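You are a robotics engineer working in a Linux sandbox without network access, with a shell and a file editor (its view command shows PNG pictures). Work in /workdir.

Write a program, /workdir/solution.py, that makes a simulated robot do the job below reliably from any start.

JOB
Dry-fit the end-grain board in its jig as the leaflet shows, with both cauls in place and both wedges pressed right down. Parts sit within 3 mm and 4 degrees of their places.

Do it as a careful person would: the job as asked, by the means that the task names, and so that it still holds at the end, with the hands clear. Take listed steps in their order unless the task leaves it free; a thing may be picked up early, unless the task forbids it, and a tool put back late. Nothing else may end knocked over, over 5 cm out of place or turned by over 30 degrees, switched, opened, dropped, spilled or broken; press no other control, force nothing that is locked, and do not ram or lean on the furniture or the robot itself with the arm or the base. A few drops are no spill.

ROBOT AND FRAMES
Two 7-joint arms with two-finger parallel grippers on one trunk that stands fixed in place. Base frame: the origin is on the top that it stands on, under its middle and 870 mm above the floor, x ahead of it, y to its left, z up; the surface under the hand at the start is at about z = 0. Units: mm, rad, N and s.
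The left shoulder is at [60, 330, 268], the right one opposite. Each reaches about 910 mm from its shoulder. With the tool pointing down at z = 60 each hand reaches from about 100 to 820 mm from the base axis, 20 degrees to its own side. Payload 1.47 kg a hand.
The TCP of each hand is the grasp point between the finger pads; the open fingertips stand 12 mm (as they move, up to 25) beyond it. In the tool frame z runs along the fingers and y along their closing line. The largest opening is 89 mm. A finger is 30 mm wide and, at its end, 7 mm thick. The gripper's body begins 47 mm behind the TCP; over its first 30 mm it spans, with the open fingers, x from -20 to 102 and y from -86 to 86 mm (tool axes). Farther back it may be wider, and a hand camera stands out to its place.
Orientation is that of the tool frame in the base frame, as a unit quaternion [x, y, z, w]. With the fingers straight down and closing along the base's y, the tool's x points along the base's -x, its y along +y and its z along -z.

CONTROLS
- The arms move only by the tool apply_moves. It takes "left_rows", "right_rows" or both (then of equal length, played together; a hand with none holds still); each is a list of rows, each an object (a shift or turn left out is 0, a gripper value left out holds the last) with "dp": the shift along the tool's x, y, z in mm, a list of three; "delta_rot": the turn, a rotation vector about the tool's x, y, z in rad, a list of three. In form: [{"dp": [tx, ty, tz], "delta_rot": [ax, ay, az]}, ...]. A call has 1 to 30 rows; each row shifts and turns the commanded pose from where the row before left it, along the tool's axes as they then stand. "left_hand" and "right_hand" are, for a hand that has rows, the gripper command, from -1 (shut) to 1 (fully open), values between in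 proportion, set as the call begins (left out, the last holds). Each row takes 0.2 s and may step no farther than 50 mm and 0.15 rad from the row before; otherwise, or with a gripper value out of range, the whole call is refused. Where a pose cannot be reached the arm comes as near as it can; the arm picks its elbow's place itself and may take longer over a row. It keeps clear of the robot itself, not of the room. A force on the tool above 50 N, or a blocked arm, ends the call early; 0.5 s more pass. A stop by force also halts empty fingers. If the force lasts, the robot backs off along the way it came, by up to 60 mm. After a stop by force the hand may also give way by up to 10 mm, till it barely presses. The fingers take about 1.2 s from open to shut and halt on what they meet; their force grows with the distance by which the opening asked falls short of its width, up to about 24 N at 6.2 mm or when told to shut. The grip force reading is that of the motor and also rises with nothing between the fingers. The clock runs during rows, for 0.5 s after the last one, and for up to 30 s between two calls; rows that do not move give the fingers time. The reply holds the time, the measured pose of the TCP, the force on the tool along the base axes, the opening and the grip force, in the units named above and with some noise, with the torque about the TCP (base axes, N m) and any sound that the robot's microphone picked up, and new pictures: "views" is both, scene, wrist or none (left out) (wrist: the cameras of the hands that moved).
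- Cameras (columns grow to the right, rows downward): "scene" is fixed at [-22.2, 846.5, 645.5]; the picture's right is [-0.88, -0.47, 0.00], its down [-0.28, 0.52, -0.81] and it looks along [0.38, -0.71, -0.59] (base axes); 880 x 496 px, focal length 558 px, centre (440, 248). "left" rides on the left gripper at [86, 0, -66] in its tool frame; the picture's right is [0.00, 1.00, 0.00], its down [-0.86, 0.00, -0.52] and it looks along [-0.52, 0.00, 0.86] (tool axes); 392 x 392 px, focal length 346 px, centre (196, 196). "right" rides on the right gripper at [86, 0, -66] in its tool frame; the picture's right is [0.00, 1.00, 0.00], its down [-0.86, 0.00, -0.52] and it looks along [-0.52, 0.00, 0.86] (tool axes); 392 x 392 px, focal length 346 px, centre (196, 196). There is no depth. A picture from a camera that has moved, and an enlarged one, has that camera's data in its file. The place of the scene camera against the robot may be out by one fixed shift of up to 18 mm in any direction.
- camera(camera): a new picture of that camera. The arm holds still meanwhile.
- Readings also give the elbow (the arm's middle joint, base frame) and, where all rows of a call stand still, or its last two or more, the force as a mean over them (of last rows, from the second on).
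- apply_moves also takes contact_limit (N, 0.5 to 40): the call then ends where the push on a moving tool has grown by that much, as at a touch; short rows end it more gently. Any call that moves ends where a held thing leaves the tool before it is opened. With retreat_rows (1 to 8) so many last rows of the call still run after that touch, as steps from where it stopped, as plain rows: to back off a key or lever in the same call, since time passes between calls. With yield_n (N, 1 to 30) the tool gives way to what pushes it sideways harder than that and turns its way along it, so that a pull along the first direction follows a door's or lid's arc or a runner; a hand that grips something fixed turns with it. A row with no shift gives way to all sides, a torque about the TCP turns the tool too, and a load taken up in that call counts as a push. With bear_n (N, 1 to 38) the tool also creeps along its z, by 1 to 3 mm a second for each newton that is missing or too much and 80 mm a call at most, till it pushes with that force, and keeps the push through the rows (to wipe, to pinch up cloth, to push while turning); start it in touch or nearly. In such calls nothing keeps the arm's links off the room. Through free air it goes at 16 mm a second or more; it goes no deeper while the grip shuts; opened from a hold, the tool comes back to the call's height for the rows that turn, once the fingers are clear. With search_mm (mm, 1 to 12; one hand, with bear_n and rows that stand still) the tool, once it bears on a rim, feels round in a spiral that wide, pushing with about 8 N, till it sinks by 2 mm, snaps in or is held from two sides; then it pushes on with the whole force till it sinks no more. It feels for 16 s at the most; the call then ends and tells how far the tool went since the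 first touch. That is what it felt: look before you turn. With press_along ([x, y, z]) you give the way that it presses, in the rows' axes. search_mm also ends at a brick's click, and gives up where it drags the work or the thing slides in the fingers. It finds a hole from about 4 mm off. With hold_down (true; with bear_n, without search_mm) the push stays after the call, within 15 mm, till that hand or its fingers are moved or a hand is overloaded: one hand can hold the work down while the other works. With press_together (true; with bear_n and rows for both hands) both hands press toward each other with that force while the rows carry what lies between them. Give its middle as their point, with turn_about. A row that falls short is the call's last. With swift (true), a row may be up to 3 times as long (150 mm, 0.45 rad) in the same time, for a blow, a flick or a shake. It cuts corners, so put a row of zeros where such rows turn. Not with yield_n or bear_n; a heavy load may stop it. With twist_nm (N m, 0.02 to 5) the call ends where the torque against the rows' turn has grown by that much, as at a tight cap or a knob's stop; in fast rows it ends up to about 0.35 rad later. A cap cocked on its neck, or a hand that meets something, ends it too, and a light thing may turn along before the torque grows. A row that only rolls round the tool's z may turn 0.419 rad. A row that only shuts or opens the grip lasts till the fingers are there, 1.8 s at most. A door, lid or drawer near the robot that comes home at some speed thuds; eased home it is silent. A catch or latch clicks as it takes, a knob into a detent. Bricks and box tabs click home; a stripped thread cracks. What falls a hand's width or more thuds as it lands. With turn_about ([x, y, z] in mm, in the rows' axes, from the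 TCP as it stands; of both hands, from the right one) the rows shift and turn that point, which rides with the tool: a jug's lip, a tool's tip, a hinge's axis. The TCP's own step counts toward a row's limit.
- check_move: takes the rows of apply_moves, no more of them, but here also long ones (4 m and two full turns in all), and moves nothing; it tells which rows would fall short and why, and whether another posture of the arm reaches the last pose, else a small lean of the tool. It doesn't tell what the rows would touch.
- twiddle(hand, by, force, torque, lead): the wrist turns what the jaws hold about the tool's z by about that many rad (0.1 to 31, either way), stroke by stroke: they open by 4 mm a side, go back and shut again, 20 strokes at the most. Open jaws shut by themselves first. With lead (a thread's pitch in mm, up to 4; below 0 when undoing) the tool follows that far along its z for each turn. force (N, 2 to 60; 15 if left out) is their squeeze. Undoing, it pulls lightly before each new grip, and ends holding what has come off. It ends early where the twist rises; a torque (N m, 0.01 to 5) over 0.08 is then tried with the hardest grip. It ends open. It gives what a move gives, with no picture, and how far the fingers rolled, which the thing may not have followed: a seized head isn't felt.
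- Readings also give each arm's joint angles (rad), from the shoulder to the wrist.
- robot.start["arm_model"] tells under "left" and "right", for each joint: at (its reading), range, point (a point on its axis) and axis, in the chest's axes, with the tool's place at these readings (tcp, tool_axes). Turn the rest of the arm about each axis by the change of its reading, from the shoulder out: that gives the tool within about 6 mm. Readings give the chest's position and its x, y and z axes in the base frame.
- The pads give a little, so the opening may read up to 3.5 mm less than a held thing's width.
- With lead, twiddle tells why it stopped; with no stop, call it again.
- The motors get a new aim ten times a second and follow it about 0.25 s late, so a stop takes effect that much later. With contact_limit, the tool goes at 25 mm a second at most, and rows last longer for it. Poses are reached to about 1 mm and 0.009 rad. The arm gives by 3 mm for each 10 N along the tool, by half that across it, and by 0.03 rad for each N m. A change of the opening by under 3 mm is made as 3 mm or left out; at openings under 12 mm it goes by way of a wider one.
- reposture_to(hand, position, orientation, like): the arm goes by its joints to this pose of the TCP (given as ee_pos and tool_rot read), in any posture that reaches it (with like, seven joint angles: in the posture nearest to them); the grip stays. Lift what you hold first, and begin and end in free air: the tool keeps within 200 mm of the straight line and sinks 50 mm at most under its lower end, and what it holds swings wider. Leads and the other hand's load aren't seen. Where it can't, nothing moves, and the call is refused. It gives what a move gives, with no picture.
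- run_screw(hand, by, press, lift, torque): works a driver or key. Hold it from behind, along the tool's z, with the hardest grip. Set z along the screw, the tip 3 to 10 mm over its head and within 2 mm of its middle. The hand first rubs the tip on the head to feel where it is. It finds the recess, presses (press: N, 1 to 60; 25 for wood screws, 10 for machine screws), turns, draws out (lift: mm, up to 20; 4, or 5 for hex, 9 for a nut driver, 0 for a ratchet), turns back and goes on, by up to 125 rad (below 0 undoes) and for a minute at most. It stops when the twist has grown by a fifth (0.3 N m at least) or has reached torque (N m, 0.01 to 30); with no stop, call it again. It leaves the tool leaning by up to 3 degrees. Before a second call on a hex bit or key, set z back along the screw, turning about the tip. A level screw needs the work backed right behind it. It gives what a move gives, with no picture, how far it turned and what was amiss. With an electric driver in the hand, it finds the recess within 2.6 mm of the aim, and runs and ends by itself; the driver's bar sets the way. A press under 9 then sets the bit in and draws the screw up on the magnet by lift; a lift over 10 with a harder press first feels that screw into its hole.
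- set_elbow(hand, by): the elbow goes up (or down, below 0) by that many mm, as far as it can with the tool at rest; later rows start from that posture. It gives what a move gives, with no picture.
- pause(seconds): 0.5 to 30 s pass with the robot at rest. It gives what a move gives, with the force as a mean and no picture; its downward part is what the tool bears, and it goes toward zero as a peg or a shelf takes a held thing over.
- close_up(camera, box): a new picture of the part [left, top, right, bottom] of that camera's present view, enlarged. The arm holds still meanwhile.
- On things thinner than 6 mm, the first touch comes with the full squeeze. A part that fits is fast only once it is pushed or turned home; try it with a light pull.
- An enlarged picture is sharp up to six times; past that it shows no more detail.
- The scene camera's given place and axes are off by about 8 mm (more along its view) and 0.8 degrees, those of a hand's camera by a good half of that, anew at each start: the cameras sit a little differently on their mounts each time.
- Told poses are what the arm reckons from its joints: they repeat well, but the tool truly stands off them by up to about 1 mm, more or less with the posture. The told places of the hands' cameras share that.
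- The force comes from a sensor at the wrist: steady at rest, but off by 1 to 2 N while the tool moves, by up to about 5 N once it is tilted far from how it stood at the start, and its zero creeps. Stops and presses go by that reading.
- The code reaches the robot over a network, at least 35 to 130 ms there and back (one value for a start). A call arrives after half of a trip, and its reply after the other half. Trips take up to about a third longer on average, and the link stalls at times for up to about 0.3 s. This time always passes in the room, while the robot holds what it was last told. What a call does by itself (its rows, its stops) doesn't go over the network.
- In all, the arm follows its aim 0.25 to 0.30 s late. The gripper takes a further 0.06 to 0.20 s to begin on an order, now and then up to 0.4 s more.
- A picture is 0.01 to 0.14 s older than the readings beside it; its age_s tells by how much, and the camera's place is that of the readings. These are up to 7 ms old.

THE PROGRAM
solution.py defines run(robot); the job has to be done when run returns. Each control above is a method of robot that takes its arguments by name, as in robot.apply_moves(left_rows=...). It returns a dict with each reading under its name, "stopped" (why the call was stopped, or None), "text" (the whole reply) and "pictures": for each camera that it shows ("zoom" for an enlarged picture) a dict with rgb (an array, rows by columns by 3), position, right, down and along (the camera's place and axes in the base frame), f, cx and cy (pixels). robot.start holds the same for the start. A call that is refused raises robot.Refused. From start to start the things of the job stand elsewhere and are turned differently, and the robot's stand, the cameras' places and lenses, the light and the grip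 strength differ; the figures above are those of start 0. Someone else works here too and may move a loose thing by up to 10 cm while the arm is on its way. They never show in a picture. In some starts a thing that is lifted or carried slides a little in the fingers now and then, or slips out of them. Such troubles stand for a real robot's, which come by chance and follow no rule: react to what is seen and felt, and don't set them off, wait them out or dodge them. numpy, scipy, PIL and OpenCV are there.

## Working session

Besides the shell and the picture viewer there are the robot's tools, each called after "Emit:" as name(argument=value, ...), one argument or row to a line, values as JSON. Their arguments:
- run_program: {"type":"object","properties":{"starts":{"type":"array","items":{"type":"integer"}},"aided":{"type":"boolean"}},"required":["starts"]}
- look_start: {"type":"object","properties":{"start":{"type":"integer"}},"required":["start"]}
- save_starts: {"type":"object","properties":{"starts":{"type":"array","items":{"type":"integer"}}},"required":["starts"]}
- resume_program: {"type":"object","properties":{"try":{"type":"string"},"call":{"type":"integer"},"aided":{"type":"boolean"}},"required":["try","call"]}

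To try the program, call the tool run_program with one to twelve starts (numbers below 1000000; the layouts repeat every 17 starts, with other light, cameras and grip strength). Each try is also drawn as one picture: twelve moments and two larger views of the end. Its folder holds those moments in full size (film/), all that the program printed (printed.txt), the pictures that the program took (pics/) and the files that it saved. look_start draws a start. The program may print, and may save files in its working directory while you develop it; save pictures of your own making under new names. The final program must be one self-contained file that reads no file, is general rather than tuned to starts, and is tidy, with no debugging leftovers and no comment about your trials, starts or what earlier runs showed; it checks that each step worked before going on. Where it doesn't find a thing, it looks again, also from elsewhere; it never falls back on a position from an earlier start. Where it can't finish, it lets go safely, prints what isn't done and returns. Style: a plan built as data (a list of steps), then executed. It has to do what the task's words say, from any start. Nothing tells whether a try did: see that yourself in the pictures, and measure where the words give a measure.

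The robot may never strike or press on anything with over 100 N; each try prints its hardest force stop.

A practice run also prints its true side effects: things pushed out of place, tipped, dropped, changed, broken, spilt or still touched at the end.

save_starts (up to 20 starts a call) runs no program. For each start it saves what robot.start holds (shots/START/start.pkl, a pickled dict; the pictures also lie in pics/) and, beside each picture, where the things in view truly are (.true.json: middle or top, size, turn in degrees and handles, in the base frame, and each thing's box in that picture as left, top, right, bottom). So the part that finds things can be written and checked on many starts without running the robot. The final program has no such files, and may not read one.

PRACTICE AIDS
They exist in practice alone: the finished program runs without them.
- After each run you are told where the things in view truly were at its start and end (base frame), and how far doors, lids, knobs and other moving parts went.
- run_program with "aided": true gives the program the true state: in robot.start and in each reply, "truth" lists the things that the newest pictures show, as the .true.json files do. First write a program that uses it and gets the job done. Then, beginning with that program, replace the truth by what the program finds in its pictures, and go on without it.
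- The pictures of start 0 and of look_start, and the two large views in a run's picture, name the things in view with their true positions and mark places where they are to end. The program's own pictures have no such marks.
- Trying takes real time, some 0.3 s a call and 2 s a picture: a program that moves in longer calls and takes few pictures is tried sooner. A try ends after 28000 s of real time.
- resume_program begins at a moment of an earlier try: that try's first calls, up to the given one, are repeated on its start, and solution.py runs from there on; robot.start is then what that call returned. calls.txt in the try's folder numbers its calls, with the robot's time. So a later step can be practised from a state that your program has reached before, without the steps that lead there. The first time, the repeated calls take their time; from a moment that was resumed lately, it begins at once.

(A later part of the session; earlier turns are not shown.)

Emit:
run_program(
  starts=[3,4,6,9,10,16],
  aided=true,
)

```text
start 3: the program ran to its end; ended at 608 s after 413 calls; force stops 0; side effects: none; picture: runs/021_start3/film.png
truly, at the start (base frame, mm): purpleheart end-grain block middle [185.0, 105.0, 23.0], turned 48.0 degrees; walnut end-grain block middle [442.0, 341.0, 23.0], turned 29.0 degrees; purpleheart end-grain block middle [224.0, -279.0, 23.0], turned 31.0 degrees; walnut end-grain block middle [422.0, 258.0, 23.0], turned 7.0 degrees; maple end-grain block middle [310.0, 271.0, 23.0], turned 155.0 degrees; cherry end-grain block middle [280.0, 190.0, 23.0], turned -90.0 degrees; padauk end-grain block middle [210.0, 247.0, 23.0], turned 127.0 degrees; cherry end-grain block middle [191.0, -419.0, 23.0], turned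 129.0 degrees; maple end-grain block middle [203.0, 168.0, 23.0], turned 8.0 degrees; walnut end-grain block middle [420.0, 135.0, 23.0], turned -90.0 degrees; purpleheart end-grain block middle [280.0, 105.0, 23.0], turned -90.0 degrees; walnut end-grain block middle [350.0, 135.0, 23.0], turned -90.0 degrees; purpleheart end-grain block middle [416.0, -267.0, 23.0], turned 40.0 degrees; taped caul middle [363.0, -395.0, 22.0], turned -88.0 degrees; clamping wedge middle [302.0, -277.0, 32.0], turned -5.0 degrees; taped caul middle [417.0, -392.0, 22.0], turned -88.0 degrees
truly, at the end (base frame, mm): purpleheart end-grain block middle [185.0, 105.0, 23.0], turned 48.0 degrees; walnut end-grain block middle [442.0, 341.0, 23.0], turned 29.0 degrees; purpleheart end-grain block middle [390.0, -469.0, 23.0], turned -61.0 degrees; walnut end-grain block middle [422.0, 258.0, 23.0], turned 7.0 degrees; maple end-grain block middle [310.0, 271.0, 23.0], turned 155.0 degrees; cherry end-grain block middle [280.0, 190.0, 23.0], turned -90.0 degrees; padauk end-grain block middle [210.0, 247.0, 23.0], turned 127.0 degrees; cherry end-grain block middle [191.0, -419.0, 23.0], turned 129.0 degrees; maple end-grain block middle [203.0, 168.0, 23.0], turned 8.0 degrees; walnut end-grain block middle [420.0, 135.0, 23.0], turned -90.0 degrees; purpleheart end-grain block middle [280.0, 105.0, 23.0], turned -90.0 degrees; walnut end-grain block middle [350.0, 135.0, 23.0], turned -90.0 degrees; purpleheart end-grain block middle [417.0, -267.0, 23.0], turned 40.0 degrees; taped caul middle [327.0, -176.0, 33.0], turned 0.0 degrees; clamping wedge middle [358.0, -320.0, 32.0], turned -90.0 degrees; taped caul middle [232.0, -83.0, 33.0], turned -90.0 degrees
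Looking again: FIXTURE 14 gap True
Looking again: the caul could not be gripped as it lay
Looking again: the caul could not be gripped as it lay
Looking again: the caul could not be gripped as it lay
Looking again: the caul could not be gripped as it lay
Looking again: the caul could not be gripped as it lay
The board is dry-fitted, with both cauls in place and both wedges down.
END t 608.0 calls 413

start 4: the program ran to its end; ended at 495 s after 298 calls; force stops 0; side effects: none; picture: runs/021_start4/film.png
truly, at the start (base frame, mm): purpleheart end-grain block middle [180.0, 185.0, 23.0], turned -135.0 degrees; walnut end-grain block middle [437.0, 392.0, 23.0], turned 115.0 degrees; purpleheart end-grain block middle [291.0, -226.0, 23.0], turned 36.0 degrees; walnut end-grain block middle [341.0, 366.0, 23.0], turned -93.0 degrees; maple end-grain block middle [272.0, 387.0, 23.0], turned -93.0 degrees; cherry end-grain block middle [267.0, 284.0, 23.0], turned -93.0 degrees; padauk end-grain block middle [195.0, 388.0, 23.0], turned 67.0 degrees; cherry end-grain block middle [177.0, -269.0, 23.0], turned 166.0 degrees; maple end-grain block middle [176.0, 276.0, 23.0], turned 163.0 degrees; walnut end-grain block middle [405.0, 223.0, 23.0], turned -93.0 degrees; purpleheart end-grain block middle [265.0, 212.0, 23.0], turned -118.0 degrees; walnut end-grain block middle [335.0, 226.0, 23.0], turned -93.0 degrees; purpleheart end-grain block middle [232.0, -406.0, 23.0], turned 73.0 degrees; taped caul middle [370.0, -355.0, 22.0], turned -90.0 degrees; clamping wedge middle [254.0, -296.0, 32.0], turned 9.0 degrees; taped caul middle [425.0, -355.0, 22.0], turned -90.0 degrees
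truly, at the end (base frame, mm): purpleheart end-grain block middle [180.0, 185.0, 23.0], turned -135.0 degrees; walnut end-grain block middle [437.0, 392.0, 23.0], turned 115.0 degrees; purpleheart end-grain block middle [375.0, -437.0, 23.0], turned -30.0 degrees; walnut end-grain block middle [341.0, 366.0, 23.0], turned -93.0 degrees; maple end-grain block middle [272.0, 387.0, 23.0], turned -93.0 degrees; cherry end-grain block middle [267.0, 284.0, 23.0], turned -93.0 degrees; padauk end-grain block middle [195.0, 388.0, 23.0], turned 67.0 degrees; cherry end-grain block middle [177.0, -269.0, 23.0], turned 166.0 degrees; maple end-grain block middle [176.0, 276.0, 23.0], turned 163.0 degrees; walnut end-grain block middle [405.0, 223.0, 23.0], turned -93.0 degrees; purpleheart end-grain block middle [265.0, 212.0, 23.0], turned -118.0 degrees; walnut end-grain block middle [335.0, 226.0, 23.0], turned -93.0 degrees; purpleheart end-grain block middle [232.0, -406.0, 23.0], turned 73.0 degrees; taped caul middle [232.0, -33.0, 33.0], turned -90.0 degrees; clamping wedge middle [254.0, -296.0, 32.0], turned 9.0 degrees; taped caul middle [327.0, -128.0, 33.0], turned -1.0 degrees
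Looking again: FIXTURE 14 gap True
Looking again: the caul could not be gripped as it lay
Looking again: the caul slipped out of the fingers
The board is dry-fitted, with both cauls in place and both wedges down.
END t 493.5 calls 298

start 6: the program ran to its end; ended at 575 s after 442 calls; force stops 0; side effects: none; picture: runs/021_start6/film.png
truly, at the start (base frame, mm): purpleheart end-grain block middle [216.0, 169.0, 23.0], turned 3.0 degrees; walnut end-grain block middle [409.0, 333.0, 23.0], turned -87.0 degrees; purpleheart end-grain block middle [241.0, -234.0, 23.0], turned 156.0 degrees; walnut end-grain block middle [339.0, 328.0, 23.0], turned -87.0 degrees; maple end-grain block middle [268.0, 342.0, 23.0], turned -87.0 degrees; cherry end-grain block middle [275.0, 239.0, 23.0], turned -87.0 degrees; padauk end-grain block middle [182.0, 382.0, 23.0], turned 107.0 degrees; cherry end-grain block middle [261.0, -368.0, 23.0], turned 17.0 degrees; maple end-grain block middle [192.0, 248.0, 23.0], turned 0.0 degrees; walnut end-grain block middle [418.0, 193.0, 23.0], turned -87.0 degrees; purpleheart end-grain block middle [282.0, 141.0, 23.0], turned 70.0 degrees; walnut end-grain block middle [348.0, 189.0, 23.0], turned -87.0 degrees; purpleheart end-grain block middle [231.0, -453.0, 23.0], turned 18.0 degrees; taped caul middle [370.0, -355.0, 22.0], turned -90.0 degrees; clamping wedge middle [290.0, -295.0, 32.0], turned 180.0 degrees; taped caul middle [425.0, -355.0, 22.0], turned -90.0 degrees
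truly, at the end (base frame, mm): purpleheart end-grain block middle [216.0, 169.0, 23.0], turned 3.0 degrees; walnut end-grain block middle [409.0, 333.0, 23.0], turned -87.0 degrees; purpleheart end-grain block middle [241.0, -234.0, 23.0], turned 156.0 degrees; walnut end-grain block middle [339.0, 328.0, 23.0], turned -87.0 degrees; maple end-grain block middle [268.0, 342.0, 23.0], turned -87.0 degrees; cherry end-grain block middle [275.0, 239.0, 23.0], turned -87.0 degrees; padauk end-grain block middle [182.0, 382.0, 23.0], turned 107.0 degrees; cherry end-grain block middle [261.0, -368.0, 23.0], turned 17.0 degrees; maple end-grain block middle [192.0, 248.0, 23.0], turned 0.0 degrees; walnut end-grain block middle [418.0, 193.0, 23.0], turned -87.0 degrees; purpleheart end-grain block middle [282.0, 141.0, 23.0], turned 70.0 degrees; walnut end-grain block middle [348.0, 189.0, 23.0], turned -87.0 degrees; purpleheart end-grain block middle [231.0, -453.0, 23.0], turned 18.0 degrees; taped caul middle [352.0, -187.0, 13.0], turned 1.0 degrees; clamping wedge middle [290.0, -295.0, 32.0], turned 180.0 degrees; taped caul middle [328.0, -128.0, 33.0], turned 0.0 degrees
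Looking again: FIXTURE 14 gap True
Looking again: the caul could not be gripped as it lay
Looking again: the caul could not be gripped as it lay
Looking again: the caul could not be gripped as it lay
Looking again: the caul could not be gripped as it lay
Looking again: the caul could not be gripped as it lay
Looking again: the caul could not be gripped as it lay
Looking again: the caul could not be gripped as it lay
Looking again: the caul could not be gripped as it lay
Looking again: the caul could not be gripped as it lay
Looking again: the caul could not be gripped as it lay
Looking again: the caul could not be gripped as it lay
Looking again: the caul could not be gripped as it lay
Looking again: the caul could not be gripped as it lay
Looking again: the caul could not be gripped as it lay
Looking again: the caul could not be gripped as it lay
Looking again: the caul could not be gripped as it lay
Looking again: the caul could not be gripped as it lay
Looking again: the caul could not be gripped as it lay
Looking again: the caul could not be gripped as it lay
Stopped: the caul at 188 mm down and 90 mm across the jig could not be fitted. Not done: caul at 188 mm down and 90 mm across the jig.
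END t 575.3 calls 442

start 9: the program ran to its end; ended at 449 s after 267 calls; force stops 0; side effects: none; picture: runs/021_start9/film.png
truly, at the start (base frame, mm): purpleheart end-grain block middle [180.0, 280.0, 23.0], turned -82.0 degrees; walnut end-grain block middle [450.0, 442.0, 23.0], turned -57.0 degrees; purpleheart end-grain block middle [266.0, -268.0, 23.0], turned 52.0 degrees; walnut end-grain block middle [350.0, 425.0, 23.0], turned -90.0 degrees; maple end-grain block middle [258.0, 480.0, 23.0], turned -5.0 degrees; cherry end-grain block middle [280.0, 340.0, 23.0], turned -90.0 degrees; padauk end-grain block middle [178.0, 438.0, 23.0], turned 147.0 degrees; cherry end-grain block middle [184.0, -228.0, 23.0], turned 37.0 degrees; maple end-grain block middle [210.0, 355.0, 23.0], turned -90.0 degrees; walnut end-grain block middle [420.0, 285.0, 23.0], turned -90.0 degrees; purpleheart end-grain block middle [286.0, 270.0, 23.0], turned -2.0 degrees; walnut end-grain block middle [350.0, 285.0, 23.0], turned -90.0 degrees; purpleheart end-grain block middle [242.0, -329.0, 23.0], turned -104.0 degrees; taped caul middle [370.0, -255.0, 22.0], turned -90.0 degrees; clamping wedge middle [267.0, -177.0, 32.0], turned -45.0 degrees; taped caul middle [425.0, -255.0, 22.0], turned -90.0 degrees
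truly, at the end (base frame, mm): purpleheart end-grain block middle [180.0, 280.0, 23.0], turned -82.0 degrees; walnut end-grain block middle [450.0, 442.0, 23.0], turned -57.0 degrees; purpleheart end-grain block middle [266.0, -268.0, 23.0], turned 52.0 degrees; walnut end-grain block middle [350.0, 425.0, 23.0], turned -90.0 degrees; maple end-grain block middle [258.0, 480.0, 23.0], turned -5.0 degrees; cherry end-grain block middle [280.0, 340.0, 23.0], turned -90.0 degrees; padauk end-grain block middle [178.0, 438.0, 23.0], turned 147.0 degrees; cherry end-grain block middle [184.0, -228.0, 23.0], turned 37.0 degrees; maple end-grain block middle [210.0, 355.0, 23.0], turned -90.0 degrees; walnut end-grain block middle [420.0, 285.0, 23.0], turned -90.0 degrees; purpleheart end-grain block middle [286.0, 270.0, 23.0], turned -2.0 degrees; walnut end-grain block middle [350.0, 285.0, 23.0], turned -90.0 degrees; purpleheart end-grain block middle [242.0, -329.0, 23.0], turned -104.0 degrees; taped caul middle [327.0, -28.0, 33.0], turned -180.0 degrees; clamping wedge middle [267.0, -177.0, 32.0], turned -45.0 degrees; taped caul middle [231.0, 69.0, 33.0], turned -91.0 degrees
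Looking again: FIXTURE 14 gap False
The board is dry-fitted, with both cauls in place and both wedges down.
END t 446.9 calls 267

start 10: the program ran to its end; ended at 431 s after 255 calls; force stops 0; side effects: none; picture: runs/021_start10/film.png
truly, at the start (base frame, mm): purpleheart end-grain block middle [182.0, 218.0, 23.0], turned -14.0 degrees; walnut end-grain block middle [420.0, 325.0, 23.0], turned -90.0 degrees; purpleheart end-grain block middle [271.0, -234.0, 23.0], turned 158.0 degrees; walnut end-grain block middle [336.0, 377.0, 23.0], turned 87.0 degrees; maple end-grain block middle [280.0, 343.0, 23.0], turned -90.0 degrees; cherry end-grain block middle [278.0, 227.0, 23.0], turned 22.0 degrees; padauk end-grain block middle [183.0, 355.0, 23.0], turned 62.0 degrees; cherry end-grain block middle [189.0, -334.0, 23.0], turned 165.0 degrees; maple end-grain block middle [198.0, 293.0, 23.0], turned 175.0 degrees; walnut end-grain block middle [420.0, 185.0, 23.0], turned -90.0 degrees; purpleheart end-grain block middle [280.0, 118.0, 23.0], turned 32.0 degrees; walnut end-grain block middle [350.0, 185.0, 23.0], turned -90.0 degrees; purpleheart end-grain block middle [200.0, -443.0, 23.0], turned -123.0 degrees; taped caul middle [370.0, -355.0, 22.0], turned -90.0 degrees; clamping wedge middle [296.0, -326.0, 32.0], turned 114.0 degrees; taped caul middle [425.0, -355.0, 22.0], turned -90.0 degrees
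truly, at the end (base frame, mm): purpleheart end-grain block middle [182.0, 218.0, 23.0], turned -14.0 degrees; walnut end-grain block middle [420.0, 325.0, 23.0], turned -90.0 degrees; purpleheart end-grain block middle [271.0, -234.0, 23.0], turned 158.0 degrees; walnut end-grain block middle [336.0, 377.0, 23.0], turned 87.0 degrees; maple end-grain block middle [280.0, 343.0, 23.0], turned -90.0 degrees; cherry end-grain block middle [278.0, 227.0, 23.0], turned 22.0 degrees; padauk end-grain block middle [183.0, 355.0, 23.0], turned 62.0 degrees; cherry end-grain block middle [189.0, -334.0, 23.0], turned 165.0 degrees; maple end-grain block middle [198.0, 293.0, 23.0], turned 175.0 degrees; walnut end-grain block middle [420.0, 185.0, 23.0], turned -90.0 degrees; purpleheart end-grain block middle [280.0, 118.0, 23.0], turned 32.0 degrees; walnut end-grain block middle [350.0, 185.0, 23.0], turned -90.0 degrees; purpleheart end-grain block middle [200.0, -443.0, 23.0], turned -123.0 degrees; taped caul middle [327.0, -128.0, 33.0], turned 0.0 degrees; clamping wedge middle [296.0, -326.0, 32.0], turned 114.0 degrees; taped caul middle [232.0, -33.0, 33.0], turned -90.0 degrees
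Looking again: stopped in row 5 (right hand): the held thing left the tool; the commanded pose is now the measured one
Looking again: stopped in row 8 (right hand): the held thing left the tool; the commanded pose is now the measured one
Looking again: stopped in row 10 (right hand): the held thing left the tool; the commanded pose is now the measured one
Looking again: stopped in row 6 (right hand): the held thing left the tool; the commanded pose is now the measured one
The board is dry-fitted, with both cauls in place and both wedges down.
END t 430.6 calls 255

start 16: the program ran to its end; ended at 252 s after 150 calls; force stops 0; side effects: none; picture: runs/021_start16/film.png
truly, at the start (base frame, mm): purpleheart end-grain block middle [212.0, 215.0, 23.0], turned -88.0 degrees; walnut end-grain block middle [416.0, 393.0, 23.0], turned -88.0 degrees; purpleheart end-grain block middle [297.0, -314.0, 23.0], turned 27.0 degrees; walnut end-grain block middle [338.0, 435.0, 23.0], turned -94.0 degrees; maple end-grain block middle [271.0, 428.0, 23.0], turned -109.0 degrees; cherry end-grain block middle [279.0, 303.0, 23.0], turned -88.0 degrees; padauk end-grain block middle [176.0, 363.0, 23.0], turned 94.0 degrees; cherry end-grain block middle [186.0, -210.0, 23.0], turned -21.0 degrees; maple end-grain block middle [203.0, 283.0, 23.0], turned -7.0 degrees; walnut end-grain block middle [421.0, 253.0, 23.0], turned -88.0 degrees; purpleheart end-grain block middle [282.0, 218.0, 23.0], turned -88.0 degrees; walnut end-grain block middle [351.0, 250.0, 23.0], turned -88.0 degrees; purpleheart end-grain block middle [199.0, -351.0, 23.0], turned -128.0 degrees; taped caul middle [370.0, -305.0, 22.0], turned -90.0 degrees; clamping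 wedge middle [219.0, -278.0, 32.0], turned -86.0 degrees; taped caul middle [425.0, -305.0, 22.0], turned -90.0 degrees
truly, at the end (base frame, mm): purpleheart end-grain block middle [212.0, 215.0, 23.0], turned -88.0 degrees; walnut end-grain block middle [416.0, 393.0, 23.0], turned -88.0 degrees; purpleheart end-grain block middle [297.0, -314.0, 23.0], turned 27.0 degrees; walnut end-grain block middle [338.0, 435.0, 23.0], turned -94.0 degrees; maple end-grain block middle [271.0, 428.0, 23.0], turned -109.0 degrees; cherry end-grain block middle [279.0, 303.0, 23.0], turned -88.0 degrees; padauk end-grain block middle [176.0, 363.0, 23.0], turned 94.0 degrees; cherry end-grain block middle [186.0, -210.0, 23.0], turned -21.0 degrees; maple end-grain block middle [203.0, 283.0, 23.0], turned -7.0 degrees; walnut end-grain block middle [421.0, 253.0, 23.0], turned -88.0 degrees; purpleheart end-grain block middle [282.0, 218.0, 23.0], turned -88.0 degrees; walnut end-grain block middle [351.0, 250.0, 23.0], turned -88.0 degrees; purpleheart end-grain block middle [199.0, -351.0, 23.0], turned -128.0 degrees; taped caul middle [233.0, 18.0, 33.0], turned 90.0 degrees; clamping wedge middle [219.0, -278.0, 32.0], turned -86.0 degrees; taped caul middle [327.0, -78.0, 33.0], turned 178.0 degrees
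Looking again: FIXTURE 14 gap True
The board is dry-fitted, with both cauls in place and both wedges down.
END t 251.6 calls 150
```

```bash
cd /workdir; F='s/  +/ /g; s/\[ /[/g; s/ \]/]/g; s/j\[[^]]*\]//'; awk '/FIXTURE/{on=1} on' runs/021_start6/trace.txt | grep -E "drag|^ +caul" | grep -v "travel" | sed -E "$F" | cut -c1-130 | head -14; echo; grep -E "^Looking|plan cpu.*caul|held thing" runs/021_start10/trace.txt | grep -v ^Look | sed -E "$F" | cut -c1-150
```

```text
 caul [352.4 -187.5 14.9] y-179.5 t5 s0.87 | true [352.0, -187.0, 13.0] y1.0 t0 err [0.4 -0.5 1.9]

 plan cpu 0.0 right caul [424.5 -355.9 22.] y89.9 t0 s0.95 grip [-14. 0. 28.] w16/36 pick [-90.1 -0. -0.] put [326.7 -130.1 33.1] [-0.2 -0. -0.]
 .55 t105 bring_into_jig/carry/go r n13 [395.5 -285.2 136.3] F[-0.4 0. 0.] w0.0 g22.8  row 5 (right hand): the held thing left the tool 
 plan cpu 0.0 right caul [369.5 -355.5 22.] y89.8 t0 s0.96 grip [-14. 0. 28.] w16/36 pick [-90.2 -0. -0.] put [326.7 -130.1 33.1] [-0.2 -0. -0.]
 plan cpu 0.0 right caul [421.9 -304.4 20.5] y-74.5 t89 s0.97 grip [21.3 -23.6 0.] w26/46 pick [-74.4 -14.5 0.9] put [397.4 -445.6 93.] [-90. 72.8 0.]
 .102 t178 carry/ease/feel r n24 [426.8 -322.2 84.1] F[0.1 0. 0.3] w0.0 g16.6  row 8 (right hand): the held thing left the tool 
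 plan cpu 0.1 right caul [436.2 -305.1 19.4] y123.6 t81 s0.96 grip [-33.3 -23.7 -0.] w26/34 pick [-57.8 -16.4 -9.4] put [379.4 -275.6 93.] [-60. 72.8 
 .130 t220 carry/ease/feel r n25 [458.8 -330. 88.2] F[0.3 -0.3 -0.5] w0.0 g16.1  row 10 (right hand): the held thing left the tool 
 plan cpu 0.1 right caul [473. -286.4 14.6] y130.9 t87 s0.98 grip [-0.3 -23.7 -0.] w26/40 pick [-49.4 -21.4 -3.] put [395.4 -435.6 93.] [-60. 72.8 -0.
 plan cpu 0.0 right caul [395.4 -435.6 93.] y30.0 t90 s1.00 grip [-95.7 0. 19.4] w16/30 pick [30. -29.8 -0.] put [395.4 -405.6 22.] [-90. 60.2 -0.]
 .183 t310 carry/ease/feel r n28 [411.4 -426.7 215.6] F[0.3 -0.4 -0.5] w0.0 g20.5  row 6 (right hand): the held thing left the tool 
 plan cpu 0.1 right caul [396.7 -430.7 91.7] y-111.6 t90 s0.95 grip [-95.7 0. 19.4] w16/30 pick [-154.5 -29.7 0.1] put [397.4 -405.6 22.] [-90. 60.2 -
 plan cpu 0.0 right caul [396.5 -405.1 22.] y89.9 t0 s0.92 grip [-14. 0. 30.] w16/30 pick [-90.1 -0. -0.] put [228.9 -31.9 33.1] [89.8 -0. -0.]
```

```bash
cd /workdir && cat build.sh && wc -l src/*.py && awk 'length > 100 {print FILENAME": "FNR": "length}' src/*.py; grep -n "0, 7, -7" -B12 -A30 src/f_handling.py
```

```text
#!/bin/bash
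cd /workdir
cat src/*.py > solution.py
cp solution.py dev/sol.py
for extra in "$@"; do cat dev/$extra.py >> solution.py; done
python3 -m py_compile solution.py
  145 src/a_geometry.py
  504 src/b_vision.py
  204 src/c_arm.py
  220 src/d_bench.py
  168 src/e_grips.py
  295 src/f_handling.py
  195 src/g_job.py
 1731 total
src/e_grips.py: 149: 102
126-    mat = moved(shift(*bench.mat_of(arm)[:2]), MAT)
127-    beside = [solid for solid in (mat, *bench.obstacles(arm, part, ground=0))
128-              if solid[:, 2].max() > max(0, heights.min()) + 5]
129-    way = way_to_room(bench, part, beside)
130-
131-    def serves(start):
132-        gaps = (clearance(hand_solids(0), shift(*way * share) @ start, beside)
133-                for share in (0, 0.5, 1))
134-        return arm.strain(start) < 0.6 and min(gaps) > 3 and bench.reaches(start)
135-
136-    top = shift(*place(part.pose)[:2], heights.max())
137-    starts = (top @ pointing_down(i * QUARTER / 2, lean) @ shift(0, aside, -finger_reach(0))
138:              for lean, aside, i in itertools.product(GRIP_LEANS, (0, 7, -7), range(8)))
139-    start = next(filter(serves, starts), None)
140-    if start is not None:
141-        bench.travel(shift(z=12) @ start, opening=0)
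142-        if arm.feel(shift(z=-8) @ start, force=3, creep=16):
143-            rows = rows_between(arm.path([shift(*way) @ arm.pose], step=2.5))
144-            arm.play(rows, bear_n=5, contact_limit=12)
145-
146-
147-def put_block(bench, move):
148-    entry, beside = bring_into_jig(bench, move, block_stations, beyond=4)
149-    slide = (place(beside) - place(entry)) / END_ROOM
150-    raised = shift(z=move.arm.pose[2, 3] + 1 - beside[2, 3])
151-    move.arm.feel(shift(*2 * slide) @ raised @ beside, force=4, creep=END_ROOM + 2)
152-    check_hold(move)
153-    let_go(bench, move)
154-    return beside @ inverse(move.grip)
155-
156-
157-def put_caul(bench, move):
158-    _, against = bring_into_jig(bench, move, caul_stations, beyond=0)
159-    move.arm.feel(shift(*-2 * jig_axis(move.arm.jig, against[:, 1])) @ against, force=9, creep=8)
160-    check_hold(move)
161-    let_go(bench, move)
162-    return move.goal
163-
164-
165-def put_wedge(bench, move):
166-    arm = move.arm
167-    _, home = bring_into_jig(bench, move, wedge_stations, beyond=0)
168-    arm.feel(home, force=7, creep=28)
```

```bash
cd /workdir && sed -n 140,155p src/e_grips.py && cat dev/ed.py
```

```text
            return True
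    return False


def goals_for(move, places, most_strain):
    """The poses in which the part could be left at each of these places, the easiest first."""
    def strain(goal):
        return move.arm.strain(goal @ move.grip)

    turns = [like for like in LIKENESSES[move.part.kind] if comfortable(places[0] @ like @ move.grip)]
    return [goal for spot in places for goal in sorted((spot @ like for like in turns), key=strain)
            if strain(goal) <= most_strain]


def has_room(bench, move, stations):
    into_jig = len(stations) > 1
def sub(path,old,new):
    s=open(path).read(); assert s.count(old)==1,(s.count(old),old); open(path,'w').write(s.replace(old,new))
def between(path,a,b,new):
    s=open(path).read(); i=s.index(a); j=s.index(b,i+1) if b else len(s); open(path,'w').write(s[:i]+new+s[j:])
```

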